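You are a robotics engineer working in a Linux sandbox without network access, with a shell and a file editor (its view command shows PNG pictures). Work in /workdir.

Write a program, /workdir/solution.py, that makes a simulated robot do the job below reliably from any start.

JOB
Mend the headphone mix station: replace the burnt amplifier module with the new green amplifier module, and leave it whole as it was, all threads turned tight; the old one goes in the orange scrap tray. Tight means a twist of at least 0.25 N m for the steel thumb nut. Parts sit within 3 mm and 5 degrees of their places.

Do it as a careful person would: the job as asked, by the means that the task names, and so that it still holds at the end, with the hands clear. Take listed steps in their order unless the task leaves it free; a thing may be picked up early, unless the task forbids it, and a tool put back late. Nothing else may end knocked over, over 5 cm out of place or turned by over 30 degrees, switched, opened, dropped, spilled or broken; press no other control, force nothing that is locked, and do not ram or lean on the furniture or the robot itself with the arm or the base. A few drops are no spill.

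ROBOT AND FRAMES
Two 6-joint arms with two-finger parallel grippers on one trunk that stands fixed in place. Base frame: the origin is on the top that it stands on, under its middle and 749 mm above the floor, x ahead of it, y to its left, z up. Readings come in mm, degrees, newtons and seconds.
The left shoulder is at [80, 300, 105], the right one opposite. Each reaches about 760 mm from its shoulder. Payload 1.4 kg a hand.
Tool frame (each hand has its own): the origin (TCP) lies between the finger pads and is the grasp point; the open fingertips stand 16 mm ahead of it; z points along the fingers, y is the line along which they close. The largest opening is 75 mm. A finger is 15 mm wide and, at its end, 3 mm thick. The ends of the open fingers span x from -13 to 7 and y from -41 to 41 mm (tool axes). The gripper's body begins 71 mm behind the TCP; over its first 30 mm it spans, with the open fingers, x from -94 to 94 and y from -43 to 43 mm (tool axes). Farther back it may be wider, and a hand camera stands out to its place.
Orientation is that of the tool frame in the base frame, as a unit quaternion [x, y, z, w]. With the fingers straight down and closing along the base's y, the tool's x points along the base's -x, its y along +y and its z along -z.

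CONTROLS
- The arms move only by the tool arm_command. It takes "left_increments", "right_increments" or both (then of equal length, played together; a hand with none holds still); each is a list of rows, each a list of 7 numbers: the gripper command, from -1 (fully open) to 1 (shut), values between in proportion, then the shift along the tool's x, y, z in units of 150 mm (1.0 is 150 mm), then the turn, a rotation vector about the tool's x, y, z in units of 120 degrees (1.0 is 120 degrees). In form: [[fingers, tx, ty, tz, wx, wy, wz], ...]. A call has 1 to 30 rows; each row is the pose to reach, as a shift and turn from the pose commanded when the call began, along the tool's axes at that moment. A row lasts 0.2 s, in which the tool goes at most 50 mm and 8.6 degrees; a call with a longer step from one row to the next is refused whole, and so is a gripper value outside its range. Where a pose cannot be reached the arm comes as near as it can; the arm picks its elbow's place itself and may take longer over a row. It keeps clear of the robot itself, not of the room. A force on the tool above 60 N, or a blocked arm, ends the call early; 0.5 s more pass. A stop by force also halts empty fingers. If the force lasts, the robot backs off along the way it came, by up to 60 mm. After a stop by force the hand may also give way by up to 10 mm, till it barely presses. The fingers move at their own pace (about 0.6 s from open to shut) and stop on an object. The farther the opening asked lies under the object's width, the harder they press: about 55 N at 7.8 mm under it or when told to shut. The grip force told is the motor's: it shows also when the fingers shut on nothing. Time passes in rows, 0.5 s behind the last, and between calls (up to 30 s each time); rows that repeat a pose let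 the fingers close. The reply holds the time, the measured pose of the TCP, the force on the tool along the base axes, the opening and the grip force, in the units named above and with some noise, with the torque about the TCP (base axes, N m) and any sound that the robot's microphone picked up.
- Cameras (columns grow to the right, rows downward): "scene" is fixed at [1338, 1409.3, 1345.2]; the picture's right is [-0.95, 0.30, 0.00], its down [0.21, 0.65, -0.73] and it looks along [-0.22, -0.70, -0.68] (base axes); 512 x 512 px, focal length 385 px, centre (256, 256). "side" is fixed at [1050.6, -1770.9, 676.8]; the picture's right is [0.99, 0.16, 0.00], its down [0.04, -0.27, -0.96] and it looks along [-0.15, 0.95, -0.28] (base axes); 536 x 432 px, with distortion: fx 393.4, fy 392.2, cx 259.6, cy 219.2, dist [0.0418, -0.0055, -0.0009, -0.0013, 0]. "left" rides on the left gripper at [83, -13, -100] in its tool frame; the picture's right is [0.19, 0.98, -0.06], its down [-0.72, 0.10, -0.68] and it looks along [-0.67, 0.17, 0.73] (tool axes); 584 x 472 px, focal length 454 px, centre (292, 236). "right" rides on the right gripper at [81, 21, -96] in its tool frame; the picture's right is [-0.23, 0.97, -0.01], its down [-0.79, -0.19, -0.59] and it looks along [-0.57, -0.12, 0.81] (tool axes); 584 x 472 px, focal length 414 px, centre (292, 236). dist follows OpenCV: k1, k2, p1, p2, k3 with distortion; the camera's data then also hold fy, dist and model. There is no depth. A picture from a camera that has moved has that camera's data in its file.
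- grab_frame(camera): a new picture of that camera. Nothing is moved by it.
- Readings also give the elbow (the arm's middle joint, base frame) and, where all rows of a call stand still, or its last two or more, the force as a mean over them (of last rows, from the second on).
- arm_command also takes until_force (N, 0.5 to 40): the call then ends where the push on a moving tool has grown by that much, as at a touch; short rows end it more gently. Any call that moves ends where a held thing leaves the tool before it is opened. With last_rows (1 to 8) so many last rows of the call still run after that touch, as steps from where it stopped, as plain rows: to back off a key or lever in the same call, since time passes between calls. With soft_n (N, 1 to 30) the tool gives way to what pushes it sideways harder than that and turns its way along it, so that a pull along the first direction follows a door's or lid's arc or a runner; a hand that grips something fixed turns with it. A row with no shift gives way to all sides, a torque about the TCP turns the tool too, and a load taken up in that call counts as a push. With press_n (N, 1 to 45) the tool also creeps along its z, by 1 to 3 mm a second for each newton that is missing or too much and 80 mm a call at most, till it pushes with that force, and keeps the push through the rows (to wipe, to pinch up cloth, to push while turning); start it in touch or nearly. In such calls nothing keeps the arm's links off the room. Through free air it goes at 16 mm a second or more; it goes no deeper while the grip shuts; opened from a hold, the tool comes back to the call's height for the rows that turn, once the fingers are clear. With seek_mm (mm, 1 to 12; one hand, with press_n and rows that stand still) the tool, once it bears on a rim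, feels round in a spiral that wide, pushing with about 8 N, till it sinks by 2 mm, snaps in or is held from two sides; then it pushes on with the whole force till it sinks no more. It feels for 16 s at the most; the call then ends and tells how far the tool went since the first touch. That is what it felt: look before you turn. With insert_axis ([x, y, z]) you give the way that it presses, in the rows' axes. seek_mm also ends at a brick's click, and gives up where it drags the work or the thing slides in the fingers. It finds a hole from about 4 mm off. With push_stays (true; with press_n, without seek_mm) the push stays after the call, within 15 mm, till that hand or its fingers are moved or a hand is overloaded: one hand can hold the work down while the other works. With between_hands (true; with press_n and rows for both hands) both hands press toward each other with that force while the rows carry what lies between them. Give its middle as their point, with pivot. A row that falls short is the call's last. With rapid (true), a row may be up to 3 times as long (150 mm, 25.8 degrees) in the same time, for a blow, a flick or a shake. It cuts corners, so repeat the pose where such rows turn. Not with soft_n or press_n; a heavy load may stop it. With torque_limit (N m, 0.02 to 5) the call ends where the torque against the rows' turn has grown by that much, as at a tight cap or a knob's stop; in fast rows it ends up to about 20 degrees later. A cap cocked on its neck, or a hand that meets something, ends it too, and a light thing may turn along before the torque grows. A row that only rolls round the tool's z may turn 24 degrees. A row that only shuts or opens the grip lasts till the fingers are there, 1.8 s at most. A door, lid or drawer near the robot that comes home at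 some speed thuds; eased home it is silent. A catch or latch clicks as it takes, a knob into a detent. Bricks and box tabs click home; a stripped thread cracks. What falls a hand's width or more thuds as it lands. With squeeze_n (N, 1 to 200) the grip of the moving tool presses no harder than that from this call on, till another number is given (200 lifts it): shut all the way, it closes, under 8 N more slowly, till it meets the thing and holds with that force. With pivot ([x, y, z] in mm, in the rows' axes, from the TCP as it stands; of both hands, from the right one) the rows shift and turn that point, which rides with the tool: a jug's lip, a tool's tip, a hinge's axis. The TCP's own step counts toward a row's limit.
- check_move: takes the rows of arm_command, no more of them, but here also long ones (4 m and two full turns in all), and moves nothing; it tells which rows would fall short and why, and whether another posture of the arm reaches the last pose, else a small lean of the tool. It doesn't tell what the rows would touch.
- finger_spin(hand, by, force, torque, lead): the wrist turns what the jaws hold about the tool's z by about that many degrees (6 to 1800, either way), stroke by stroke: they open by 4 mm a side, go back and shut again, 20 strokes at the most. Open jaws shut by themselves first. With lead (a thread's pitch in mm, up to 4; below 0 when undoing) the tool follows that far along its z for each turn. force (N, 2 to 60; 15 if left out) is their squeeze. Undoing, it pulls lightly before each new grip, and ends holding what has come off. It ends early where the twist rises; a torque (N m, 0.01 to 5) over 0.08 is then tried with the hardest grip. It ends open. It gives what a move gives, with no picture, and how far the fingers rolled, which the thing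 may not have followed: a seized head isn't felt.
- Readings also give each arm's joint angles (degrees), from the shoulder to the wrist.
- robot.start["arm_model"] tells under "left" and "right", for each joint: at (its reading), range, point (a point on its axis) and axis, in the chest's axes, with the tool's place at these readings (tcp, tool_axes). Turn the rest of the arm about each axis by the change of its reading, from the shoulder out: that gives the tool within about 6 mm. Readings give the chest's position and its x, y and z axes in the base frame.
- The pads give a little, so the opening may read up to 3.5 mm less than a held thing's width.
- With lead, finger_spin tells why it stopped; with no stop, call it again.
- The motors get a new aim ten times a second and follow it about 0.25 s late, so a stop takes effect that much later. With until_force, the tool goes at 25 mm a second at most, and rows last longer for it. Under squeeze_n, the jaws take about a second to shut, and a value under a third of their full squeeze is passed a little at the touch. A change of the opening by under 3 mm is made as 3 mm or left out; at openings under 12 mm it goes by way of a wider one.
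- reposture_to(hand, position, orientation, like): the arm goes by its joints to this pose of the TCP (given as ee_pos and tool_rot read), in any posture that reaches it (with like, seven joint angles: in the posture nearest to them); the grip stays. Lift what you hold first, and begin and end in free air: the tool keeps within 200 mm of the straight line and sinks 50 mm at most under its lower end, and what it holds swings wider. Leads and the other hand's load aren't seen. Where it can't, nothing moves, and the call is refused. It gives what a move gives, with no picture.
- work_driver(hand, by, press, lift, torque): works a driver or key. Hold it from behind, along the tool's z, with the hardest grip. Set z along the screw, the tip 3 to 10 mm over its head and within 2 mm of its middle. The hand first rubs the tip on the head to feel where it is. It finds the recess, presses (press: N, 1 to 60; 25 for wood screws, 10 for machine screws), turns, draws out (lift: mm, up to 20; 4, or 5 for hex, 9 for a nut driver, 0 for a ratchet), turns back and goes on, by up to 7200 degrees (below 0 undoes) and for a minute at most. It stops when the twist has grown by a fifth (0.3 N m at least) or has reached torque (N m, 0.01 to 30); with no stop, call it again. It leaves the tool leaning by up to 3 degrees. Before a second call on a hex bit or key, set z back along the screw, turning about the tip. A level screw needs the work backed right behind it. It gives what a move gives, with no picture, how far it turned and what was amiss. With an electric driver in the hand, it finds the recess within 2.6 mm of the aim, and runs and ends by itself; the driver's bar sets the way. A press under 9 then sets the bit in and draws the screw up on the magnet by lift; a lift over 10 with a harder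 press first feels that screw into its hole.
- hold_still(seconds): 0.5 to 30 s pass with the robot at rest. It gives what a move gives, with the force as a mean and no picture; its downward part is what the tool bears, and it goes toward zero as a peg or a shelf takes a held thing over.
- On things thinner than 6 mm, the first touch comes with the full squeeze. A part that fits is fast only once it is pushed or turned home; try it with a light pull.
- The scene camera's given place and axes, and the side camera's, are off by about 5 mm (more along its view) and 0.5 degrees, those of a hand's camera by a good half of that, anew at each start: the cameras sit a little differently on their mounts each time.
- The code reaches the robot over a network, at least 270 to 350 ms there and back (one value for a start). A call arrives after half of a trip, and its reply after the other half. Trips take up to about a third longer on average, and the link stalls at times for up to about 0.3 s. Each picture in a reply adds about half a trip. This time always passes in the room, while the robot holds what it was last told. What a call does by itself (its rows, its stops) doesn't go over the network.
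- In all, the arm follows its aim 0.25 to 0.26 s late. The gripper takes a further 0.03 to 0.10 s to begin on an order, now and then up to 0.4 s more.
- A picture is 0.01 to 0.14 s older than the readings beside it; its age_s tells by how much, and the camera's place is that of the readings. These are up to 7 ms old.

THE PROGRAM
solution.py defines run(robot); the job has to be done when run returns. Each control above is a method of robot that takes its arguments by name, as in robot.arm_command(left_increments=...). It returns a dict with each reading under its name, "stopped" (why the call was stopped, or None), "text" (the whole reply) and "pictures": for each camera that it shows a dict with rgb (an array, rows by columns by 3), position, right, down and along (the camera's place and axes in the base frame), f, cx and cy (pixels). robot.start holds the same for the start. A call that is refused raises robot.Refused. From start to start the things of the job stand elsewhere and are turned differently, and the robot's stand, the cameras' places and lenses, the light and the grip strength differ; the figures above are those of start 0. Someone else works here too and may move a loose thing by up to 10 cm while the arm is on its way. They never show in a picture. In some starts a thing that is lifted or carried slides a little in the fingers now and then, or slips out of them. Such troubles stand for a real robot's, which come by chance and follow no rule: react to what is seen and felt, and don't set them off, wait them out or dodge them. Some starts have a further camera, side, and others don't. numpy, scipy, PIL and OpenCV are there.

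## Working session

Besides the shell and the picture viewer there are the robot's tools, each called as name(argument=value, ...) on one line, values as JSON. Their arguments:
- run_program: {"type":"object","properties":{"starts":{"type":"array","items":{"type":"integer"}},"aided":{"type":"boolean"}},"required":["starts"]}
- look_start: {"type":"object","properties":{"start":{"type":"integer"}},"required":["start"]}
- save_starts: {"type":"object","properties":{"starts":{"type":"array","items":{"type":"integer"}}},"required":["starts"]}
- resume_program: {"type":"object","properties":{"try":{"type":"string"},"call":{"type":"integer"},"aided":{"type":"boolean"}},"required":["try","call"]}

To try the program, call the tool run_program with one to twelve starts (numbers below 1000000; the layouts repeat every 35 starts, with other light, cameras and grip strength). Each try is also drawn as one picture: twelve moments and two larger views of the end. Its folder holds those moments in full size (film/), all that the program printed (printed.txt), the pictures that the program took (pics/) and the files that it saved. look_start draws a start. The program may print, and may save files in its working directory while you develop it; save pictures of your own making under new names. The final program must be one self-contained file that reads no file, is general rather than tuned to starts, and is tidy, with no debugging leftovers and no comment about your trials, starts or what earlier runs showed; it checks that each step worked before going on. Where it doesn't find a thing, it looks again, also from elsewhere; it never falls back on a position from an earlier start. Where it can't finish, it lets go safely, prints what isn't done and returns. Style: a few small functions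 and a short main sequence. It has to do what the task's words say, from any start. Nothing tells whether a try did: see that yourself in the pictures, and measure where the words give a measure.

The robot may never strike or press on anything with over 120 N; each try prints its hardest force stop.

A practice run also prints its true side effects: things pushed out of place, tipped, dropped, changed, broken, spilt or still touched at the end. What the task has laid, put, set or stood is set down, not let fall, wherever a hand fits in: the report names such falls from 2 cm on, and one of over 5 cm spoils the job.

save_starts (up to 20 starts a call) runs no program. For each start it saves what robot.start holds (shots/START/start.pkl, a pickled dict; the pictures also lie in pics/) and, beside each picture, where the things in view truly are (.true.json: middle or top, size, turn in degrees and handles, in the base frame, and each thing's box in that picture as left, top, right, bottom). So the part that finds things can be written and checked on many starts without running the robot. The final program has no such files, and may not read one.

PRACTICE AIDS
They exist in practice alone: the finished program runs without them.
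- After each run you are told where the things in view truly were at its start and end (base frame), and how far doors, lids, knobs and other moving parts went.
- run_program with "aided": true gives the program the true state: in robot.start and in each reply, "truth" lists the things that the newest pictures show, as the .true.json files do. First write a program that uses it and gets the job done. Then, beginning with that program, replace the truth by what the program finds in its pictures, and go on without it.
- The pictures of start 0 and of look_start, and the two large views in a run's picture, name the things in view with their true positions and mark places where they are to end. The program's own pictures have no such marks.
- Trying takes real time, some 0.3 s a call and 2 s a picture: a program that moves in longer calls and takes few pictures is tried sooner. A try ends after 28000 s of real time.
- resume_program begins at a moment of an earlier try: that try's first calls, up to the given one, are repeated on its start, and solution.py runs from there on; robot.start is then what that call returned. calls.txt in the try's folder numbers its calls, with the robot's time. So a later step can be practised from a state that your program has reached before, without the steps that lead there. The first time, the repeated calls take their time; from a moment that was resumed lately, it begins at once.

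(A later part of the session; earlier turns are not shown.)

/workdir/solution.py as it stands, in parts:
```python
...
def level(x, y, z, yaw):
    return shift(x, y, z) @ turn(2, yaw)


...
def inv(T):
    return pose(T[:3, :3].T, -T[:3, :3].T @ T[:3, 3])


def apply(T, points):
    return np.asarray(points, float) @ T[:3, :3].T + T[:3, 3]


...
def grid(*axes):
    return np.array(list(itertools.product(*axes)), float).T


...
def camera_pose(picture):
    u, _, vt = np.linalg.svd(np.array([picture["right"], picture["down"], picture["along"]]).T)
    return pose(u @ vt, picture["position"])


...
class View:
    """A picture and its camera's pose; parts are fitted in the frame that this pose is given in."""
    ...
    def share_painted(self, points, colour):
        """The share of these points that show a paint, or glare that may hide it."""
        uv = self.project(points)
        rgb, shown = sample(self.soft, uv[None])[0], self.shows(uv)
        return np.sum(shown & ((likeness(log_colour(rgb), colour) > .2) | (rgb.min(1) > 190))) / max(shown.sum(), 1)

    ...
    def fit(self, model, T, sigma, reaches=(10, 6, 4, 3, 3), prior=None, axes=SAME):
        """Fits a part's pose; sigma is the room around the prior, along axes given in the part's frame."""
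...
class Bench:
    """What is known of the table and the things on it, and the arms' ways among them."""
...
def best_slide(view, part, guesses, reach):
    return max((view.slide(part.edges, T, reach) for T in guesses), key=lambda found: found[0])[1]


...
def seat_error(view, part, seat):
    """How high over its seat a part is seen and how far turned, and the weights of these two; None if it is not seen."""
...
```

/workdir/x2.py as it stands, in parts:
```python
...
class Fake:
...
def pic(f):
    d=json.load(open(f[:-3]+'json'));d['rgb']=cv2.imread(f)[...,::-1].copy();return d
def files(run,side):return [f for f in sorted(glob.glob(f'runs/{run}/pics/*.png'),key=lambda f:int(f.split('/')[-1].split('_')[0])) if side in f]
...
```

run_program(starts=[385,386,387,388,389,390,391,393,394,395,396,407], aided=false)

```text
start 385: the program ran to its end; ended at 2253 s after 1225 calls; force stops 0; side effects: none; picture: runs/072_start385/film.png
truly, at the start (base frame, mm): mix station case middle [244.0, -215.0, 20.0], turned 85.0 degrees; mix station faceplate middle [244.0, -215.0, 42.0], turned 85.0 degrees; green amplifier module middle [336.0, 318.0, 12.0], turned 138.0 degrees; steel thumb nut middle [203.0, -298.0, 41.0], turned 85.0 degrees; steel thumb nut middle [218.0, -127.0, 41.0], turned 85.0 degrees; red level knob middle [269.0, -302.0, 46.0], turned 85.0 degrees; yellow level knob middle [273.0, -260.0, 46.0], turned 85.0 degrees; green level knob middle [276.0, -218.0, 46.0], turned 85.0 degrees; blue level knob middle [280.0, -176.0, 46.0], turned 85.0 degrees; white level knob middle [283.0, -134.0, 46.0], turned 85.0 degrees; orange scrap tray top [218.0, 227.0, 4.0], turned -89.0 degrees; grey spares board middle [255.0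, 248.0, -1.0], turned 105.0 degrees; orange scrap tray middle [218.0, 227.0, 11.0], turned -89.0 degrees; white fan box inner wall middle [294.0, 245.0, -175.0], turned to 0.0 degrees (shut 90.0, open 0.0); black stylus scale middle [275.0, 219.0, -296.0], turned 98.0 degrees; pink polishing cloth middle [95.0, -600.0, 9.0], its own corners [[110.0, -711.0, -8.0], [89.0, -618.0, -9.0], [3.0, -545.0, -9.0], [192.0, -581.0, -9.0]], 32% lying open
truly, at the end (base frame, mm): mix station case middle [247.0, -215.0, 20.0], turned 86.0 degrees; mix station faceplate middle [247.0, -215.0, 42.0], turned 86.0 degrees; steel thumb nut middle [207.0, -299.0, 41.0], turned 73.0 degrees; steel thumb nut middle [219.0, -127.0, 41.0], turned -175.0 degrees; red level knob middle [273.0, -301.0, 46.0], turned 86.0 degrees; yellow level knob middle [276.0, -259.0, 46.0], turned 84.0 degrees; green level knob middle [279.0, -217.0, 46.0], turned 85.0 degrees; blue level knob middle [282.0, -175.0, 46.0], turned 86.0 degrees; white level knob middle [284.0, -133.0, 46.0], turned 85.0 degrees; burnt amplifier module middle [220.0, 235.0, 15.0], turned -180.0 degrees; orange scrap tray top [218.0, 228.0, 4.0], turned -89.0 degrees; grey spares board middle [255.0, 248.0, -1.0], turned 105.0 degrees; orange scrap tray middle [218.0, 228.0, 11.0], turned -89.0 degrees; pink polishing cloth middle [95.0, -600.0, 9.0], its own corners [[110.0, -711.0, -8.0], [89.0, -618.0, -9.0], [3.0, -545.0, -9.0], [192.0, -581.0, -9.0]], 32% lying open; yellow kids t-shirt middle [-21.0, 518.0, 22.0], its own corners (two of the hem, then the upper outer ends) [[58.0, 526.0, -8.0], [-13.0, 515.0, -8.0], [-74.0, 615.0, -8.0], [37.0, 444.0, -8.0]], the middle of its top edge [-105.0, 537.0, -5.0], 20%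 lying open; white fan box inner wall middle [294.0, 245.0, -175.0], turned to 0.0 degrees (shut 90.0, open 0.0)
truly, parts that move: white fan box inner wall turns from 90 (shut) to 0 (open) degrees: 0 at the start, 0 to 0 on the way, 0 at the end
The station is mended.

start 386: the program ran to its end; ended at 1947 s after 1096 calls; force stops 0; side effects: none; picture: runs/072_start386/film.png
truly, at the start (base frame, mm): mix station case middle [301.0, -195.0, 21.0], turned -93.0 degrees; mix station faceplate middle [301.0, -195.0, 44.0], turned -93.0 degrees; green amplifier module middle [19.0, -535.0, 7.0], turned 169.0 degrees; steel thumb nut middle [330.0, -283.0, 43.0], turned -93.0 degrees; green level knob middle [269.0, -194.0, 48.0], turned -93.0 degrees; blue level knob middle [267.0, -235.0, 48.0], turned -93.0 degrees; white level knob middle [264.0, -277.0, 48.0], turned -93.0 degrees; orange scrap tray top [206.0, -527.0, 5.0], turned 15.0 degrees; pink polishing cloth middle [292.0, 290.0, 10.0], its own corners [[275.0, 401.0, -7.0], [298.0, 308.0, -7.0], [385.0, 237.0, -7.0], [196.0, 269.0, -7.0]], 32% lying open; care kit leaflet middle [631.0, 195.0, 227.0], turned -86.0 degrees; mix station leaflet middle [657.0, -246.0, 227.0], turned -88.0 degrees; orange scrap tray middle [206.0, -527.0, 12.0], turned 15.0 degrees; grey spares board middle [146.0, -541.0, 0.0], turned -84.0 degrees
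truly, at the end (base frame, mm): mix station case middle [303.0, -195.0, 21.0], turned -93.0 degrees; mix station faceplate middle [304.0, -194.0, 44.0], turned -92.0 degrees; green amplifier module middle [327.0, -195.0, 18.0], turned -92.0 degrees; steel thumb nut middle [341.0, -110.0, 43.0], turned 18.0 degrees; steel thumb nut middle [333.0, -282.0, 43.0], turned 80.0 degrees; red level knob middle [275.0, -109.0, 48.0], turned -92.0 degrees; yellow level knob middle [273.0, -151.0, 48.0], turned -92.0 degrees; green level knob middle [271.0, -193.0, 48.0], turned -93.0 degrees; blue level knob middle [269.0, -235.0, 48.0], turned -92.0 degrees; white level knob middle [268.0, -277.0, 48.0], turned -93.0 degrees; burnt amplifier module middle [206.0, -529.0, 17.0], turned -74.0 degrees; orange scrap tray top [206.0, -527.0, 5.0], turned 15.0 degrees; pink polishing cloth middle [292.0, 290.0, 10.0], its own corners [[275.0, 401.0, -7.0], [298.0, 308.0, -7.0], [385.0, 237.0, -7.0], [196.0, 269.0, -7.0]], 32% lying open; orange scrap tray middle [206.0, -527.0, 12.0], turned 15.0 degrees; grey spares board middle [146.0, -541.0, 0.0], turned -84.0 degrees; care kit leaflet middle [631.0, 195.0, 227.0], turned -86.0 degrees
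The station is mended.

start 387: the program ran to its end; ended at 2126 s after 1245 calls; force stops 0; side effects: none; picture: runs/072_start387/film.png
truly, at the start (base frame, mm): mix station case middle [261.0, -26.0, 28.0], turned 89.0 degrees; mix station faceplate middle [261.0, -26.0, 50.0], turned 89.0 degrees; green amplifier module middle [410.0, 166.0, 11.0], turned 56.0 degrees; orange scrap tray top [218.0, 222.0, 12.0], turned 174.0 degrees; grey spares board middle [281.0, 229.0, 7.0], turned 90.0 degrees; orange scrap tray middle [218.0, 222.0, 19.0], turned 174.0 degrees; white fan box inner wall middle [344.0, 239.0, -167.0], turned to 0.0 degrees (shut 90.0, open 0.0); blue album cassette middle [248.0, -293.0, -264.0], turned -180.0 degrees; blue album cassette middle [249.0, -337.0, -264.0], turned -179.0 degrees; blue album cassette middle [248.0, -249.0, -264.0], turned 179.0 degrees; blue album cassette middle [249.0, -381.0, -264.0], turned 179.0 degrees; black stylus scale middle [324.0, 215.0, -288.0], turned 94.0 degrees; yellow kids t-shirt middle [51.0, 535.0, 31.0], its own corners (two of the hem, then the upper outer ends) [[130.0, 537.0, 0.0], [58.0, 530.0, 0.0], [5.0, 635.0, 0.0], [103.0, 456.0, 0.0]], the middle of its top edge [-32.0, 560.0, 4.0], 20% lying open; pink polishing cloth middle [84.0, -589.0, 17.0], its own corners [[90.0, -701.0, 0.0], [76.0, -606.0, 0.0], [-3.0, -527.0, 0.0], [182.0, -577.0, 0.0]], 32% lying open
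truly, at the end (base frame, mm): mix station case middle [256.0, -24.0, 28.0], turned 82.0 degrees; mix station faceplate middle [256.0, -23.0, 50.0], turned 83.0 degrees; green amplifier module middle [232.0, -21.0, 24.0], turned 82.0 degrees; steel thumb nut middle [234.0, 66.0, 49.0], turned 101.0 degrees; blue level knob middle [294.0, 14.0, 54.0], turned 82.0 degrees; white level knob middle [299.0, 55.0, 54.0], turned 82.0 degrees; burnt amplifier module middle [220.0, 227.0, 24.0], turned 144.0 degrees; orange scrap tray top [218.0, 222.0, 12.0], turned 174.0 degrees; orange scrap tray middle [218.0, 222.0, 19.0], turned 174.0 degrees; grey spares board middle [280.0, 229.0, 7.0], turned 90.0 degrees; yellow kids t-shirt middle [51.0, 535.0, 31.0], its own corners (two of the hem, then the upper outer ends) [[130.0, 537.0, 0.0], [58.0, 530.0, 0.0], [5.0, 635.0, 0.0], [103.0, 456.0, 0.0]], the middle of its top edge [-32.0, 560.0, 4.0], 20% lying open; pink polishing cloth middle [84.0, -589.0, 17.0], its own corners [[90.0, -701.0, 0.0], [76.0, -606.0, 0.0], [-3.0, -527.0, 0.0], [182.0, -577.0, 0.0]], 32% lying open; white fan box inner wall middle [344.0, 239.0, -167.0], turned to 0.0 degrees (shut 90.0, open 0.0)
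truly, parts that move: white fan box inner wall turns from 90 (shut) to 0 (open) degrees: 0 at the start, 0 to 0 on the way, 0 at the end
The station is mended.

start 388: the program ran to its end; ended at 1928 s after 1048 calls; force stops 0; side effects: none; picture: runs/072_start388/film.png
truly, at the start (base frame, mm): mix station case middle [295.0, -134.0, 23.0], turned 121.0 degrees; mix station faceplate middle [295.0, -134.0, 45.0], turned 121.0 degrees; green amplifier module middle [397.0, 253.0, 15.0], turned -133.0 degrees; steel thumb nut middle [310.0, -225.0, 44.0], turned 121.0 degrees; steel thumb nut middle [221.0, -78.0, 44.0], turned 121.0 degrees; red level knob middle [366.0, -189.0, 49.0], turned 121.0 degrees; yellow level knob middle [344.0, -153.0, 49.0], turned 121.0 degrees; green level knob middle [322.0, -117.0, 49.0], turned 121.0 degrees; blue level knob middle [300.0, -81.0, 49.0], turned 121.0 degrees; white level knob middle [278.0, -45.0, 49.0], turned 121.0 degrees; orange scrap tray top [256.0, 215.0, 7.0], turned 105.0 degrees; grey spares board middle [305.0, 215.0, 2.0], turned 86.0 degrees; orange scrap tray middle [256.0, 215.0, 14.0], turned 105.0 degrees; black stylus scale middle [326.0, 219.0, -293.0], turned 95.0 degrees; pink polishing cloth middle [101.0, -588.0, 12.0], its own corners [[109.0, -700.0, -5.0], [93.0, -606.0, -6.0], [12.0, -528.0, -6.0], [199.0, -575.0, -6.0]], 32% lying open; yellow kids t-shirt middle [48.0, 534.0, 25.0], its own corners (two of the hem, then the upper outer ends) [[128.0, 538.0, -5.0], [55.0, 530.0, -5.0], [1.0, 634.0, -5.0], [102.0, 457.0, -5.0]], the middle of its top edge [-35.0, 558.0, -2.0], 20% lying open
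truly, at the end (base frame, mm): mix station case middle [293.0, -135.0, 23.0], turned 120.0 degrees; mix station faceplate middle [293.0, -136.0, 45.0], turned 120.0 degrees; green amplifier module middle [272.0, -147.0, 19.0], turned 120.0 degrees; steel thumb nut middle [307.0, -227.0, 44.0], turned 115.0 degrees; steel thumb nut middle [220.0, -78.0, 44.0], turned 174.0 degrees; red level knob middle [363.0, -192.0, 49.0], turned 119.0 degrees; yellow level knob middle [342.0, -156.0, 49.0], turned 119.0 degrees; green level knob middle [321.0, -119.0, 49.0], turned 119.0 degrees; blue level knob middle [300.0, -83.0, 49.0], turned 119.0 degrees; white level knob middle [278.0, -47.0, 49.0], turned 121.0 degrees; burnt amplifier module middle [257.0, 216.0, 19.0], turned -105.0 degrees; orange scrap tray top [257.0, 215.0, 7.0], turned 105.0 degrees; orange scrap tray middle [257.0, 215.0, 14.0], turned 105.0 degrees; grey spares board middle [305.0, 215.0, 2.0], turned 86.0 degrees; yellow kids t-shirt middle [48.0, 534.0, 25.0], its own corners (two of the hem, then the upper outer ends) [[128.0, 538.0, -5.0], [55.0, 530.0, -5.0], [1.0, 634.0, -5.0], [102.0, 457.0, -5.0]], the middle of its top edge [-35.0, 558.0, -2.0], 20% lying open; pink polishing cloth middle [101.0, -588.0, 12.0], its own corners [[109.0, -700.0, -5.0], [93.0, -606.0, -6.0], [12.0, -528.0, -6.0], [199.0, -575.0, -6.0]], 32% lying open
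The station is mended.

start 389: the program ran to its end; ended at 2130 s after 1185 calls; force stops 0; side effects: none; picture: runs/072_start389/film.png
truly, at the start (base frame, mm): mix station case middle [327.0, -43.0, 23.0], turned 89.0 degrees; mix station faceplate middle [327.0, -43.0, 45.0], turned 89.0 degrees; green amplifier module middle [362.0, 171.0, 6.0], turned 97.0 degrees; steel thumb nut middle [292.0, -129.0, 44.0], turned 89.0 degrees; steel thumb nut middle [294.0, 43.0, 44.0], turned 89.0 degrees; red level knob middle [358.0, -127.0, 49.0], turned 89.0 degrees; yellow level knob middle [359.0, -85.0, 49.0], turned 89.0 degrees; green level knob middle [359.0, -43.0, 49.0], turned 89.0 degrees; blue level knob middle [360.0, -1.0, 49.0], turned 89.0 degrees; white level knob middle [360.0, 41.0, 49.0], turned 89.0 degrees; orange scrap tray top [237.0, 220.0, 7.0], turned 180.0 degrees; grey spares board middle [268.0, 232.0, 2.0], turned 106.0 degrees; orange scrap tray middle [237.0, 220.0, 14.0], turned 180.0 degrees; white fan box right front ear middle [319.0, 310.0, -172.0], turned to -0.0 degrees (shut 90.0, open 0.0); purple badge tin middle [336.0, 419.0, -155.0], turned 100.0 degrees; white fan box inner wall middle [355.0, 196.0, -172.0], turned to 0.0 degrees (shut 90.0, open 0.0)
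truly, at the end (base frame, mm): mix station case middle [332.0, -43.0, 23.0], turned 87.0 degrees; mix station faceplate middle [332.0, -44.0, 45.0], turned 87.0 degrees; green amplifier module middle [308.0, -42.0, 19.0], turned 87.0 degrees; steel thumb nut middle [293.0, -127.0, 44.0], turned -142.0 degrees; steel thumb nut middle [302.0, 45.0, 44.0], turned -163.0 degrees; red level knob middle [359.0, -129.0, 49.0], turned 87.0 degrees; yellow level knob middle [362.0, -87.0, 49.0], turned 88.0 degrees; green level knob middle [364.0, -45.0, 49.0], turned 88.0 degrees; blue level knob middle [366.0, -3.0, 49.0], turned 86.0 degrees; white level knob middle [368.0, 39.0, 49.0], turned 87.0 degrees; burnt amplifier module middle [240.0, 227.0, 19.0], turned 180.0 degrees; orange scrap tray top [237.0, 221.0, 7.0], turned 180.0 degrees; orange scrap tray middle [237.0, 221.0, 14.0], turned 180.0 degrees; grey spares board middle [268.0, 232.0, 2.0], turned 106.0 degrees; yellow kids t-shirt middle [87.0, 515.0, 25.0], its own corners (two of the hem, then the upper outer ends) [[166.0, 510.0, -5.0], [94.0, 510.0, -5.0], [50.0, 618.0, -5.0], [133.0, 432.0, -5.0]], the middle of its top edge [7.0, 547.0, -2.0], 20% lying open; purple badge tin middle [336.0, 419.0, -155.0], turned 100.0 degrees
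truly, parts that move: white fan box right front ear turns from 90 (shut) to 0 (open) degrees: -0 at the start, -0 to -0 on the way, -0 at the end; white fan box inner wall turns from 90 (shut) to 0 (open) degrees: 0 at the start, 0 to 0 on the way, 0 at the end; white fan box left front ear turns from 90 (shut) to 0 (open) degrees: -0 at the start, -0 to -0 on the way, -0 at the end; white fan box front wall turns from 90 (shut) to 0 (open) degrees: -0 at the start, -0 to -0 on the way, -0 at the end; white fan box wall top turns from 90 (shut) to 0 (open) degrees: 0 at the start, 0 to 0 on the way, 0 at the end
The station is mended.

start 390: the program ran to its end; ended at 2094 s after 1179 calls; force stops 0; side effects: none; picture: runs/072_start390/film.png
truly, at the start (base frame, mm): mix station case middle [339.0, -200.0, 26.0], turned 58.0 degrees; mix station faceplate middle [339.0, -200.0, 49.0], turned 58.0 degrees; green amplifier module middle [424.0, 338.0, 9.0], turned -111.0 degrees; steel thumb nut middle [264.0, -255.0, 48.0], turned 58.0 degrees; steel thumb nut middle [356.0, -110.0, 48.0], turned 58.0 degrees; red level knob middle [321.0, -288.0, 53.0], turned 58.0 degrees; yellow level knob middle [343.0, -253.0, 53.0], turned 58.0 degrees; green level knob middle [366.0, -217.0, 53.0], turned 58.0 degrees; blue level knob middle [388.0, -182.0, 53.0], turned 58.0 degrees; white level knob middle [411.0, -146.0, 53.0], turned 58.0 degrees; orange scrap tray top [295.0, 280.0, 10.0], turned -109.0 degrees; orange scrap tray middle [295.0, 280.0, 17.0], turned -109.0 degrees; grey spares board middle [313.0, 250.0, 5.0], turned 87.0 degrees; pink polishing cloth middle [216.0, -587.0, 15.0], its own corners [[234.0, -697.0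, -2.0], [210.0, -605.0, -2.0], [122.0, -536.0, -2.0], [312.0, -565.0, -2.0]], 32% lying open; yellow kids t-shirt middle [57.0, 526.0, 29.0], its own corners (two of the hem, then the upper outer ends) [[136.0, 537.0, -1.0], [65.0, 522.0, -2.0], [0.0, 620.0, -2.0], [118.0, 454.0, -2.0]], the middle of its top edge [-28.0, 542.0, 2.0], 20% lying open
truly, at the end (base frame, mm): mix station case middle [338.0, -199.0, 26.0], turned 57.0 degrees; mix station faceplate middle [339.0, -199.0, 49.0], turned 57.0 degrees; green amplifier module middle [318.0, -186.0, 22.0], turned 57.0 degrees; steel thumb nut middle [262.0, -253.0, 48.0], turned 81.0 degrees; steel thumb nut middle [356.0, -108.0, 48.0], turned -111.0 degrees; red level knob middle [319.0, -287.0, 53.0], turned 57.0 degrees; yellow level knob middle [342.0, -252.0, 53.0], turned 57.0 degrees; green level knob middle [365.0, -216.0, 53.0], turned 56.0 degrees; blue level knob middle [388.0, -181.0, 53.0], turned 57.0 degrees; white level knob middle [410.0, -146.0, 53.0], turned 56.0 degrees; burnt amplifier module middle [297.0, 277.0, 22.0], turned 102.0 degrees; orange scrap tray top [295.0, 280.0, 10.0], turned -109.0 degrees; orange scrap tray middle [295.0, 280.0, 17.0], turned -109.0 degrees; grey spares board middle [313.0, 250.0, 5.0], turned 87.0 degrees; pink polishing cloth middle [216.0, -587.0, 15.0], its own corners [[234.0, -697.0, -2.0], [210.0, -605.0, -2.0], [122.0, -536.0, -2.0], [312.0, -565.0, -2.0]], 32% lying open; yellow kids t-shirt middle [57.0, 526.0, 29.0], its own corners (two of the hem, then the upper outer ends) [[136.0, 537.0, -1.0], [65.0, 522.0, -2.0], [0.0, 620.0, -2.0], [118.0, 454.0, -2.0]], the middle of its top edge [-28.0, 542.0, 2.0], 20% lying open
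The station is mended.

start 391: the program ran to its end; ended at 2139 s after 1138 calls; force stops 0; side effects: none; picture: runs/072_start391/film.png
truly, at the start (base frame, mm): mix station case middle [236.0, -84.0, 22.0], turned 125.0 degrees; mix station faceplate middle [236.0, -84.0, 44.0], turned 125.0 degrees; green amplifier module middle [381.0, 285.0, 14.0], turned 14.0 degrees; steel thumb nut middle [257.0, -174.0, 43.0], turned 125.0 degrees; steel thumb nut middle [159.0, -33.0, 43.0], turned 125.0 degrees; red level knob middle [310.0, -135.0, 48.0], turned 125.0 degrees; yellow level knob middle [286.0, -100.0, 48.0], turned 125.0 degrees; green level knob middle [262.0, -66.0, 48.0], turned 125.0 degrees; blue level knob middle [238.0, -31.0, 48.0], turned 125.0 degrees; white level knob middle [214.0, 3.0, 48.0], turned 125.0 degrees; orange scrap tray top [227.0, 240.0, 6.0], turned 89.0 degrees; grey spares board middle [282.0, 259.0, 1.0], turned 98.0 degrees; orange scrap tray middle [227.0, 240.0, 13.0], turned 89.0 degrees; yellow kids t-shirt middle [36.0, 535.0, 24.0], its own corners (two of the hem, then the upper outer ends) [[115.0, 538.0, -6.0], [43.0, 531.0, -6.0], [-10.0, 635.0, -6.0], [89.0, 457.0, -6.0]], the middle of its top edge [-47.0, 560.0, -3.0], 20% lying open; pink polishing cloth middle [78.0, -588.0, 11.0], its own corners [[85.0, -700.0, -6.0], [70.0, -606.0, -7.0], [-10.0, -527.0, -7.0], [176.0, -576.0, -7.0]], 32% lying open
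truly, at the end (base frame, mm): mix station case middle [234.0, -85.0, 22.0], turned 125.0 degrees; mix station faceplate middle [233.0, -85.0, 44.0], turned 125.0 degrees; green amplifier module middle [214.0, -98.0, 18.0], turned 125.0 degrees; steel thumb nut middle [256.0, -175.0, 43.0], turned -165.0 degrees; steel thumb nut middle [157.0, -34.0, 43.0], turned 157.0 degrees; red level knob middle [309.0, -135.0, 48.0], turned 125.0 degrees; yellow level knob middle [285.0, -101.0, 48.0], turned 125.0 degrees; green level knob middle [261.0, -66.0, 48.0], turned 126.0 degrees; blue level knob middle [236.0, -32.0, 48.0], turned 126.0 degrees; white level knob middle [212.0, 3.0, 48.0], turned 126.0 degrees; orange scrap tray top [227.0, 240.0, 6.0], turned 89.0 degrees; orange scrap tray middle [227.0, 240.0, 13.0], turned 89.0 degrees; grey spares board middle [282.0, 259.0, 1.0], turned 98.0 degrees; yellow kids t-shirt middle [36.0, 535.0, 24.0], its own corners (two of the hem, then the upper outer ends) [[115.0, 538.0, -6.0], [43.0, 531.0, -6.0], [-10.0, 635.0, -6.0], [89.0, 457.0, -6.0]], the middle of its top edge [-47.0, 560.0, -3.0], 20% lying open; pink polishing cloth middle [78.0, -588.0, 11.0], its own corners [[85.0, -700.0, -6.0], [70.0, -606.0, -7.0], [-10.0, -527.0, -7.0], [176.0, -576.0, -7.0]], 32% lying open
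The station is mended.

start 393: the program ran to its end; ended at 1985 s after 1088 calls; force stops 0; side effects: none; picture: runs/072_start393/film.png
truly, at the start (base frame, mm): mix station case middle [289.0, -7.0, 23.0], turned 113.0 degrees; mix station faceplate middle [289.0, -7.0, 46.0], turned 113.0 degrees; green amplifier module middle [432.0, 220.0, 15.0], turned 58.0 degrees; steel thumb nut middle [291.0, -99.0, 45.0], turned 113.0 degrees; steel thumb nut middle [224.0, 59.0, 45.0], turned 113.0 degrees; red level knob middle [351.0, -72.0, 50.0], turned 113.0 degrees; yellow level knob middle [335.0, -33.0, 50.0], turned 113.0 degrees; green level knob middle [318.0, 6.0, 50.0], turned 113.0 degrees; blue level knob middle [302.0, 44.0, 50.0], turned 113.0 degrees; white level knob middle [286.0, 83.0, 50.0], turned 113.0 degrees; grey spares board middle [327.0, 235.0, 2.0], turned 86.0 degrees; orange scrap tray middle [274.0, 225.0, 14.0], turned 12.0 degrees; white fan box inner wall middle [372.0, 270.0, -171.0], turned to 0.0 degrees (shut 90.0, open 0.0); white fan box middle [229.0, 261.0, -171.0], turned 93.0 degrees; purple badge tin middle [316.0, 492.0, -155.0], turned 105.0 degrees; white fan box right side middle [222.0, 370.0, -171.0], turned to -0.0 degrees (shut 90.0, open 0.0)
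truly, at the end (base frame, mm): mix station case middle [288.0, -7.0, 23.0], turned 113.0 degrees; mix station faceplate middle [287.0, -6.0, 46.0], turned 113.0 degrees; green amplifier module middle [266.0, -16.0, 20.0], turned 113.0 degrees; steel thumb nut middle [289.0, -99.0, 45.0], turned 116.0 degrees; steel thumb nut middle [223.0, 60.0, 45.0], turned 111.0 degrees; red level knob middle [350.0, -72.0, 50.0], turned 112.0 degrees; yellow level knob middle [333.0, -33.0, 50.0], turned 111.0 degrees; green level knob middle [317.0, 6.0, 50.0], turned 110.0 degrees; blue level knob middle [301.0, 44.0, 50.0], turned 113.0 degrees; white level knob middle [285.0, 83.0, 50.0], turned 113.0 degrees; burnt amplifier module middle [275.0, 227.0, 19.0], turned 162.0 degrees; orange scrap tray top [274.0, 225.0, 7.0], turned 12.0 degrees; orange scrap tray middle [274.0, 225.0, 14.0], turned 12.0 degrees; grey spares board middle [327.0, 235.0, 2.0], turned 86.0 degrees; pink polishing cloth middle [191.0, -579.0, 13.0], its own corners [[207.0, -690.0, -4.0], [185.0, -597.0, -5.0], [98.0, -526.0, -5.0], [287.0, -558.0, -5.0]], 32% lying open; yellow kids t-shirt middle [52.0, 537.0, 26.0], its own corners (two of the hem, then the upper outer ends) [[131.0, 546.0, -4.0], [59.0, 533.0, -4.0], [-3.0, 632.0, -5.0], [111.0, 463.0, -5.0]], the middle of its top edge [-33.0, 554.0, -1.0], 20% lying open
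truly, parts that move: white fan box inner wall turns from 90 (shut) to 0 (open) degrees: 0 at the start, 0 to 0 on the way, 0 at the end; white fan box right side turns from 90 (shut) to 0 (open) degrees: -0 at the start, -0 to -0 on the way, -0 at the end; white fan box back wall turns from 90 (shut) to 0 (open) degrees: -0 at the start, -0 to -0 on the way, -0 at the end; white fan box lid turns from 90 (shut) to 0 (open) degrees: 0 at the start, 0 to 0 on the way, 0 at the end; white fan box right lid wing turns from 90 (shut) to 0 (open) degrees: 0 at the start, 0 to 0 on the way, 0 at the end
The station is mended.

start 394: the program ran to its end; ended at 2012 s after 1104 calls; force stops 0; side effects: none; picture: runs/072_start394/film.png
truly, at the start (base frame, mm): mix station case middle [279.0, -213.0, 22.0], turned -74.0 degrees; mix station faceplate middle [279.0, -213.0, 44.0], turned -74.0 degrees; green amplifier module middle [37.0, -468.0, 13.0], turned 91.0 degrees; steel thumb nut middle [288.0, -121.0, 43.0], turned -74.0 degrees; steel thumb nut middle [336.0, -286.0, 43.0], turned -74.0 degrees; red level knob middle [225.0, -141.0, 48.0], turned -74.0 degrees; yellow level knob middle [237.0, -181.0, 48.0], turned -74.0 degrees; green level knob middle [248.0, -222.0, 48.0], turned -74.0 degrees; blue level knob middle [260.0, -262.0, 48.0], turned -74.0 degrees; white level knob middle [272.0, -302.0, 48.0], turned -74.0 degrees; orange scrap tray top [172.0, -488.0, 6.0], turned -87.0 degrees; care kit leaflet middle [581.0, 270.0, 227.0], turned -85.0 degrees; pink polishing cloth middle [239.0, 356.0, 11.0], its own corners [[219.0, 466.0, -6.0], [244.0, 374.0, -7.0], [333.0, 306.0, -7.0], [143.0, 333.0, -7.0]], 32%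 lying open; mix station leaflet middle [621.0, -178.0, 227.0], turned -85.0 degrees; orange scrap tray middle [172.0, -488.0, 13.0], turned -87.0 degrees; white fan box left side middle [215.0, -376.0, -173.0], turned to -0.0 degrees (shut 90.0, open 0.0)
truly, at the end (base frame, mm): mix station case middle [279.0, -212.0, 22.0], turned -73.0 degrees; mix station faceplate middle [279.0, -211.0, 44.0], turned -73.0 degrees; green amplifier module middle [302.0, -205.0, 18.0], turned -72.0 degrees; steel thumb nut middle [287.0, -120.0, 43.0], turned -30.0 degrees; steel thumb nut middle [337.0, -284.0, 43.0], turned 32.0 degrees; red level knob middle [224.0, -141.0, 48.0], turned -73.0 degrees; yellow level knob middle [237.0, -181.0, 48.0], turned -73.0 degrees; green level knob middle [249.0, -221.0, 48.0], turned -74.0 degrees; blue level knob middle [261.0, -262.0, 48.0], turned -73.0 degrees; white level knob middle [273.0, -302.0, 48.0], turned -75.0 degrees; burnt amplifier module middle [171.0, -489.0, 18.0], turned -56.0 degrees; orange scrap tray top [172.0, -488.0, 6.0], turned -87.0 degrees; pink polishing cloth middle [239.0, 356.0, 11.0], its own corners [[219.0, 466.0, -6.0], [244.0, 374.0, -7.0], [333.0, 306.0, -7.0], [143.0, 333.0, -7.0]], 32% lying open; orange scrap tray middle [172.0, -488.0, 13.0], turned -87.0 degrees; grey spares board middle [130.0, -492.0, 1.0], turned -86.0 degrees; care kit leaflet middle [581.0, 270.0, 227.0], turned -85.0 degrees
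truly, parts that move: white fan box left side turns from 90 (shut) to 0 (open) degrees: -0 at the start, -0 to -0 on the way, -0 at the end; white fan box left front ear turns from 90 (shut) to 0 (open) degrees: -0 at the start, -0 to -0 on the way, -0 at the end; white fan box inner wall turns from 90 (shut) to 0 (open) degrees: 0 at the start, 0 to 0 on the way, 0 at the end; white fan box front wall turns from 90 (shut) to 0 (open) degrees: -0 at the start, -0 to -0 on the way, -0 at the end; white fan box wall top turns from 90 (shut) to 0 (open) degrees: 0 at the start, 0 to 0 on the way, 0 at the end; white fan box right front ear turns from 90 (shut) to 0 (open) degrees: -0 at the start, -0 to -0 on the way, -0 at the end; white fan box right side turns from 90 (shut) to 0 (open) degrees: -0 at the start, -0 to -0 on the way, -0 at the end
The station is mended.

start 395: the program ran to its end; ended at 2049 s after 1139 calls; force stops 0; side effects: none; picture: runs/072_start395/film.png
truly, at the start (base frame, mm): mix station case middle [222.0, -127.0, 23.0], turned -61.0 degrees; mix station faceplate middle [222.0, -127.0, 45.0], turned -61.0 degrees; green amplifier module middle [140.0, -596.0, 15.0], turned -54.0 degrees; steel thumb nut middle [211.0, -35.0, 44.0], turned -61.0 degrees; steel thumb nut middle [293.0, -186.0, 44.0], turned -61.0 degrees; green level knob middle [194.0, -142.0, 49.0], turned -61.0 degrees; blue level knob middle [214.0, -179.0, 49.0], turned -61.0 degrees; white level knob middle [234.0, -216.0, 49.0], turned -61.0 degrees; orange scrap tray top [219.0, -557.0, 7.0], turned 93.0 degrees; pink polishing cloth middle [273.0, 338.0, 12.0], its own corners [[250.0, 448.0, -5.0], [278.0, 357.0, -5.0],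 [368.0, 291.0, -5.0], [177.0, 312.0, -5.0]], 32% lying open; care kit leaflet middle [617.0, 261.0, 228.0], turned -83.0 degrees; mix station leaflet middle [674.0, -177.0, 228.0], turned -82.0 degrees; orange scrap tray middle [219.0, -557.0, 14.0], turned 93.0 degrees; grey spares board middle [169.0, -543.0, 2.0], turned -88.0 degrees; beige work board middle [276.0, -312.0, -309.0], turned -83.0 degrees
truly, at the end (base frame, mm): mix station case middle [222.0, -127.0, 23.0], turned -61.0 degrees; mix station faceplate middle [222.0, -128.0, 45.0], turned -61.0 degrees; green amplifier module middle [243.0, -116.0, 19.0], turned -60.0 degrees; steel thumb nut middle [210.0, -35.0, 44.0], turned -39.0 degrees; steel thumb nut middle [293.0, -186.0, 44.0], turned 87.0 degrees; green level knob middle [194.0, -142.0, 49.0], turned -63.0 degrees; blue level knob middle [214.0, -179.0, 49.0], turned -60.0 degrees; white level knob middle [234.0, -216.0, 49.0], turned -62.0 degrees; burnt amplifier module middle [220.0, -557.0, 19.0], turned 123.0 degrees; orange scrap tray top [220.0, -557.0, 7.0], turned 93.0 degrees; pink polishing cloth middle [273.0, 338.0, 12.0], its own corners [[250.0, 448.0, -5.0], [278.0, 357.0, -5.0], [368.0, 291.0, -5.0], [177.0, 312.0, -5.0]], 32% lying open; orange scrap tray middle [220.0, -557.0, 14.0], turned 93.0 degrees; grey spares board middle [169.0, -543.0, 2.0], turned -88.0 degrees; care kit leaflet middle [617.0, 261.0, 228.0], turned -83.0 degrees; mix station leaflet middle [674.0, -177.0, 228.0], turned -82.0 degrees
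The station is mended.

start 396: the program ran to its end; ended at 1883 s after 1037 calls; force stops 0; side effects: none; picture: runs/072_start396/film.png
truly, at the start (base frame, mm): mix station case middle [301.0, -166.0, 22.0], turned -136.0 degrees; mix station faceplate middle [301.0, -166.0, 45.0], turned -136.0 degrees; green amplifier module middle [108.0, -545.0, 14.0], turned -72.0 degrees; steel thumb nut middle [386.0, -131.0, 44.0], turned -136.0 degrees; steel thumb nut middle [262.0, -250.0, 44.0], turned -136.0 degrees; red level knob middle [339.0, -85.0, 49.0], turned -136.0 degrees; yellow level knob middle [309.0, -114.0, 49.0], turned -136.0 degrees; green level knob middle [278.0, -143.0, 49.0], turned -136.0 degrees; blue level knob middle [248.0, -172.0, 49.0], turned -136.0 degrees; white level knob middle [218.0, -201.0, 49.0], turned -136.0 degrees; orange scrap tray top [175.0, -571.0, 6.0], turned 90.0 degrees; pink polishing cloth middle [288.0, 274.0, 11.0], its own corners [[276.0, 385.0, -6.0], [294.0, 292.0, -6.0], [378.0, 217.0, -6.0], [190.0, 258.0, -6.0]], 32% lying open; mix station leaflet middle [629.0, -288.0, 228.0], turned -89.0 degrees; care kit leaflet middle [622.0, 162.0, 228.0], turned -89.0 degrees; orange scrap tray middle [175.0, -571.0, 13.0], turned 90.0 degrees; grey spares board middle [125.0, -571.0, 1.0], turned -90.0 degrees
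truly, at the end (base frame, mm): mix station case middle [301.0, -166.0, 22.0], turned -136.0 degrees; mix station faceplate middle [302.0, -166.0, 45.0], turned -136.0 degrees; green amplifier module middle [318.0, -184.0, 19.0], turned -135.0 degrees; steel thumb nut middle [387.0, -131.0, 44.0], turned 1.0 degrees; steel thumb nut middle [263.0, -250.0, 44.0], turned -90.0 degrees; red level knob middle [339.0, -85.0, 49.0], turned -134.0 degrees; yellow level knob middle [309.0, -114.0, 49.0], turned -135.0 degrees; green level knob middle [279.0, -143.0, 49.0], turned -135.0 degrees; blue level knob middle [249.0, -173.0, 49.0], turned -136.0 degrees; white level knob middle [219.0, -202.0, 49.0], turned -135.0 degrees; burnt amplifier module middle [175.0, -571.0, 18.0], turned -59.0 degrees; orange scrap tray top [175.0, -571.0, 6.0], turned 90.0 degrees; pink polishing cloth middle [288.0, 274.0, 11.0], its own corners [[276.0, 385.0, -6.0], [294.0, 292.0, -6.0], [378.0, 217.0, -6.0], [190.0, 258.0, -6.0]], 32% lying open; orange scrap tray middle [175.0, -571.0, 13.0], turned 90.0 degrees; grey spares board middle [125.0, -571.0, 1.0], turned -90.0 degrees; mix station leaflet middle [629.0, -288.0, 228.0], turned -89.0 degrees
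The station is mended.

start 407: the program ran to its end; ended at 2232 s after 1227 calls; force stops 0; side effects: none; picture: runs/072_start407/film.png
truly, at the start (base frame, mm): mix station case middle [345.0, -164.0, 20.0], turned 49.0 degrees; mix station faceplate middle [345.0, -164.0, 43.0], turned 49.0 degrees; green amplifier module middle [479.0, 233.0, 12.0], turned -128.0 degrees; steel thumb nut middle [262.0, -206.0, 42.0], turned 49.0 degrees; steel thumb nut middle [376.0, -77.0, 42.0], turned 49.0 degrees; red level knob middle [313.0, -248.0, 47.0], turned 49.0 degrees; yellow level knob middle [341.0, -217.0, 47.0], turned 49.0 degrees; green level knob middle [369.0, -185.0, 47.0], turned 49.0 degrees; blue level knob middle [396.0, -154.0, 47.0], turned 49.0 degrees; white level knob middle [424.0, -122.0, 47.0], turned 49.0 degrees; orange scrap tray middle [360.0, 211.0, 11.0], turned -35.0 degrees; grey spares board middle [386.0, 182.0, -1.0], turned 87.0 degrees; yellow kids t-shirt middle [117.0, 526.0, 23.0], its own corners (two of the hem, then the upper outer ends) [[196.0, 524.0, -7.0], [124.0, 522.0, -7.0], [76.0, 628.0, -8.0], [165.0, 445.0, -8.0]], the middle of its top edge [36.0, 556.0, -4.0], 20% lying open; pink polishing cloth middle [92.0, -597.0, 10.0], its own corners [[92.0, -710.0, -7.0], [84.0, -615.0, -8.0], [8.0, -532.0, -8.0], [191.0, -591.0, -8.0]], 32% lying open
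truly, at the end (base frame, mm): mix station case middle [343.0, -166.0, 20.0], turned 48.0 degrees; mix station faceplate middle [343.0, -167.0, 43.0], turned 48.0 degrees; green amplifier module middle [325.0, -150.0, 17.0], turned 48.0 degrees; steel thumb nut middle [260.0, -207.0, 42.0], turned -3.0 degrees; steel thumb nut middle [375.0, -80.0, 42.0], turned 60.0 degrees; red level knob middle [310.0, -250.0, 47.0], turned 47.0 degrees; yellow level knob middle [338.0, -219.0, 47.0], turned 47.0 degrees; green level knob middle [366.0, -188.0, 47.0], turned 48.0 degrees; blue level knob middle [394.0, -156.0, 47.0], turned 47.0 degrees; white level knob middle [423.0, -125.0, 47.0], turned 49.0 degrees; burnt amplifier module middle [360.0, 212.0, 16.0], turned -95.0 degrees; orange scrap tray top [360.0, 211.0, 4.0], turned -35.0 degrees; orange scrap tray middle [360.0, 211.0, 11.0], turned -35.0 degrees; yellow kids t-shirt middle [117.0, 526.0, 23.0], its own corners (two of the hem, then the upper outer ends) [[196.0, 524.0, -7.0], [124.0, 522.0, -7.0], [76.0, 628.0, -8.0], [165.0, 445.0, -8.0]], the middle of its top edge [36.0, 556.0, -4.0], 20% lying open; grey spares board middle [386.0, 182.0, -1.0], turned 87.0 degrees; pink polishing cloth middle [92.0, -597.0, 10.0], its own corners [[92.0, -710.0, -7.0], [84.0, -615.0, -8.0], [8.0, -532.0, -8.0], [191.0, -591.0, -8.0]], 32% lying open
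The station is mended.
```

```bash
cd /workdir && cp solution.py old/solution_run072.py && cmp solution.py runs/072_start385/solution.py && echo "tested file = final file" && cat > x.py <<'E'
from x2 import *
num=lambda f:int(f.split('/')[-1].split('_')[0])
b=Bench(Fake(372));ims=[]
def seen(f,top,S):
    d=pic(f);v=View(d,camera_pose(d))
    E=level(0,0,*grid((-15,0,15),(-5,0,5)))
    T=best_slide(v,top,v.camera@E@inv(v.camera)@S,120)
    return v,v.fit(top.edges,T,[10,10,10,5,5,5],(12,8,6,4,3,3))
def add(n,f):ims.append(cv2.putText(cv2.resize(cv2.imread(f),(520,420),interpolation=cv2.INTER_AREA),f'{n} {num(f)}',(5,22),0,.7,(0,255,255),2))
for n,S in ((387,level(256,-23,41,83)),(395,level(222,-128,36,-61))):
    fs=sorted(files(f'072_start{n}','left')+files(f'072_start{n}','right'),key=num)
    R={};got=[]
    for f in fs[-16:]:
        v,m=seen(f,b.plate,S)
        if m.share>.6 and m.count>100:
            got.append((m.count,f))
            for p in b.knobs[:3]+b.nuts:
                if e:=seat_error(v,p,m.T@p.home):R.setdefault(p.name,[]).append(e[0])
    print(n,{k:(np.median(v,0).round(1).tolist(),len(v)) for k,v in R.items()})
    add(n,max(got)[1]);add(n,fs[-1])
fs=sorted(files('072_start385','left')+files('072_start385','right'),key=num);S=level(246,-215,33,86);b.plate.seated=False;R=[]
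for f in fs[int(.42*len(fs)):int(.66*len(fs))]:
    v,m=seen(f,b.case,S)
    if m.share>.6 and m.count>80 and v.share_painted(apply(m.T@b.new.home,grid((-11,0,11),(-11,0,11),[24]).T),b.new.colour)>.5 and (e:=seat_error(v,b.new,m.T@b.new.home)):R.append((f,np.round(e[0],1)))
print(385,[(num(f),e.tolist()) for f,e in R])
add(385,R[-1][0]);add(385,fs[-1])
cv2.imwrite('v/final_check.png',np.vstack([np.hstack(ims[0::2]),np.hstack(ims[1::2])]))
E
timeout 280 python x.py; for d in runs/072_*; do echo -n "${d#*start}:$(grep -c reposture $d/calls.txt) "; done
```

```text
tested file = final file
387 {'red knob': ([0.5, -0.3], 2), 'yellow knob': ([0.7, -1.5], 2), 'right thumb nut': ([-0.7, -2.0], 12)}
395 {'yellow knob': ([1.5, 0.7], 4), 'green knob': ([0.5, -1.8], 4), 'right thumb nut': ([-0.3, 2.6], 9)}
385 [(723, [-2.7, 14.3]), (825, [0.3, 3.1])]
385:4 386:4 387:4 388:4 389:8 390:6 391:4 393:4 394:4 395:6 396:4 407:8 
```

View /workdir/v/final_check.png

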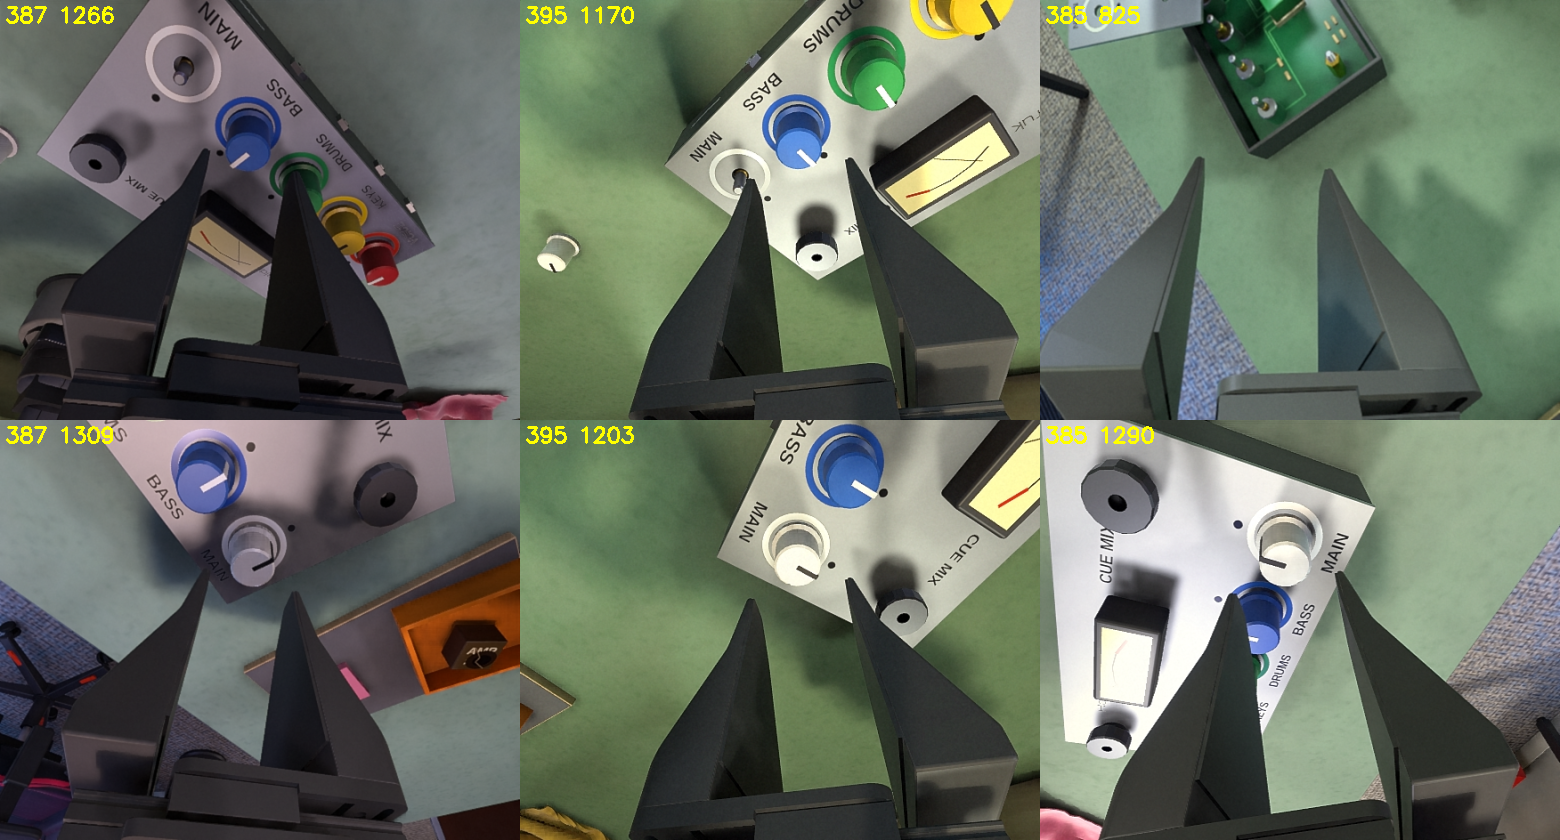

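```bash
cd /workdir && for n in 385 387 389 390 395 407; do echo "$n: $(grep reposture runs/072_start$n/calls.txt | cut -d' ' -f1 | tr '\n' ' ')"; done; cat > x.py <<'E'
from x2 import *
num=lambda f:int(f.split('/')[-1].split('_')[0])
b=Bench(Fake(372));ims=[]
def seen(f,top,S):
    d=pic(f);v=View(d,camera_pose(d))
    T=best_slide(v,top,S@level(0,0,*grid((-12,0,12),(-8,-4,0,4,8))),120)
    return v,v.fit(top.edges,T,[10,10,10,5,5,5],(12,8,6,4,3,3))
for n,S,top,p,lo,hi in ((387,level(257,-24,41,84),b.plate,b.knobs[2],.9,.97),(387,level(257,-24,41,84),b.plate,b.nuts[0],.78,.9),
                         (395,level(222,-128,36,-61),b.plate,b.knobs[0],.84,.92),(385,level(246,-215,33,86),b.case,b.new,.56,.64)):
    fs=sorted(files(f'072_start{n}','left')+files(f'072_start{n}','right'),key=num);R=[]
    for f in fs[int(lo*len(fs)):int(hi*len(fs))]:
        v,m=seen(f,top,S)
        if m.share>.55 and m.count>70 and (e:=seat_error(v,p,m.T@p.home)):R.append((e[1][0],f,np.round(e[0],1)))
    print(n,p.name,[(num(f),e.tolist()) for _,f,e in R][-8:])
    if R:
        f=max(R[-6:],key=lambda r:r[0])[1];ims.append(cv2.putText(cv2.resize(cv2.imread(f),(520,420),interpolation=cv2.INTER_AREA),f'{n} {num(f)} {p.name}',(5,22),0,.7,(0,255,255),2))
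ims+=[ims[0]*0]*(4-len(ims))
cv2.imwrite('v/final_check2.png',np.vstack([np.hstack(ims[:2]),np.hstack(ims[2:])]))
E
timeout 280 python x.py
```

```text
385: 954 957 1062 1065 
387: 970 973 1067 1070 
389: 494 517 708 711 879 882 993 996 
390: 837 840 945 948 986 989 
395: 851 854 872 964 981 984 
407: 870 873 968 973 1005 1008 1048 1053 
387 green knob [(1232, [-1.0, -0.7]), (1252, [0.5, 0.5]), (1254, [0.8, -3.5])]
387 left thumb nut [(1116, [-2.3, -15.1])]
395 red knob [(1076, [1.3, -0.2]), (1114, [-0.6, -0.1])]
385 new module [(825, [0.3, 3.1])]
```

View /workdir/v/final_check2.png

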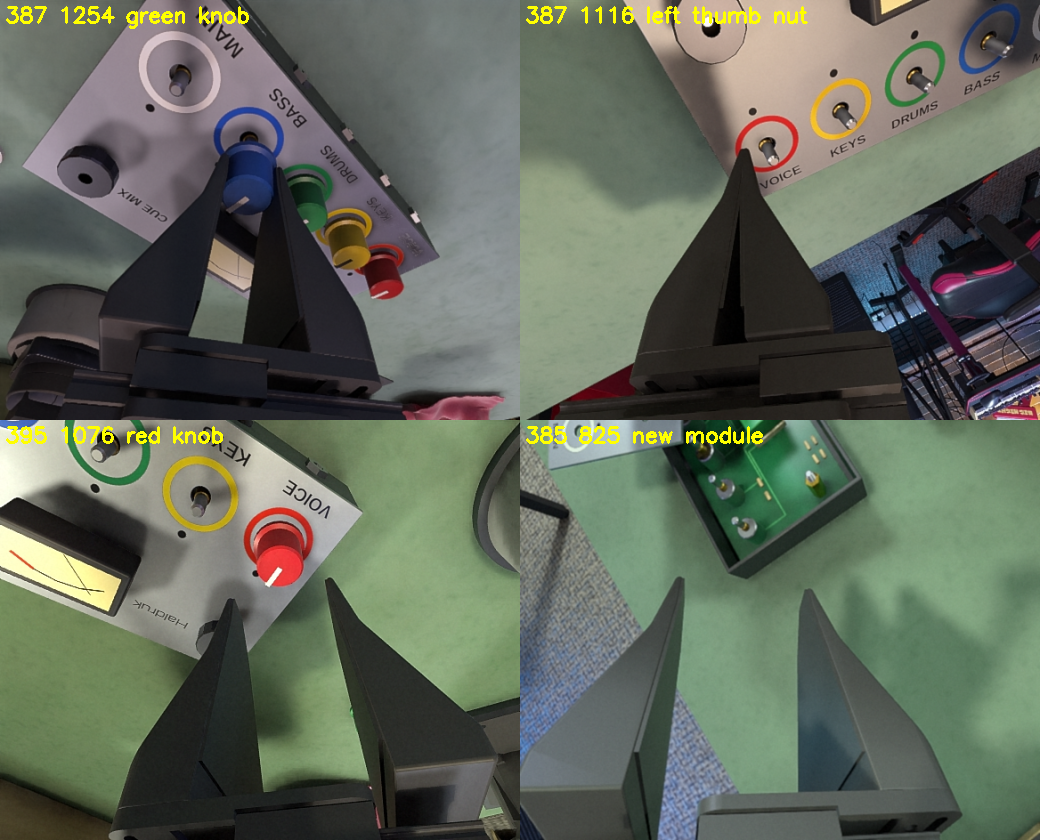

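```bash
cd /workdir && cat > x.py <<'E'
from x2 import *
num=lambda f:int(f.split('/')[-1].split('_')[0])
rows=[]
for n,c in ((389,494),(389,708),(390,945),(395,872),(407,968),(407,1005)):
    fs=[f for f in sorted(files(f'072_start{n}','left')+files(f'072_start{n}','right'),key=num) if num(f)]
    calls=[int(l.split()[0]) for l in open(f'runs/072_start{n}/calls.txt') if 'grab' in l]
    k=np.searchsorted(calls,c);assert len(calls)==len(fs)
    rows.append(np.hstack([cv2.putText(cv2.resize(cv2.imread(fs[i]),(270,218),interpolation=cv2.INTER_AREA),f'{n} call {calls[i]} (stop<{c})',(3,14),0,.45,(0,255,255),1) for i in range(k-3,k+3)]))
cv2.imwrite('v/stops072.png',np.vstack(rows))
E
timeout 100 python x.py; cmp solution.py runs/072_start407/solution.py && echo final
```

```text
final
```

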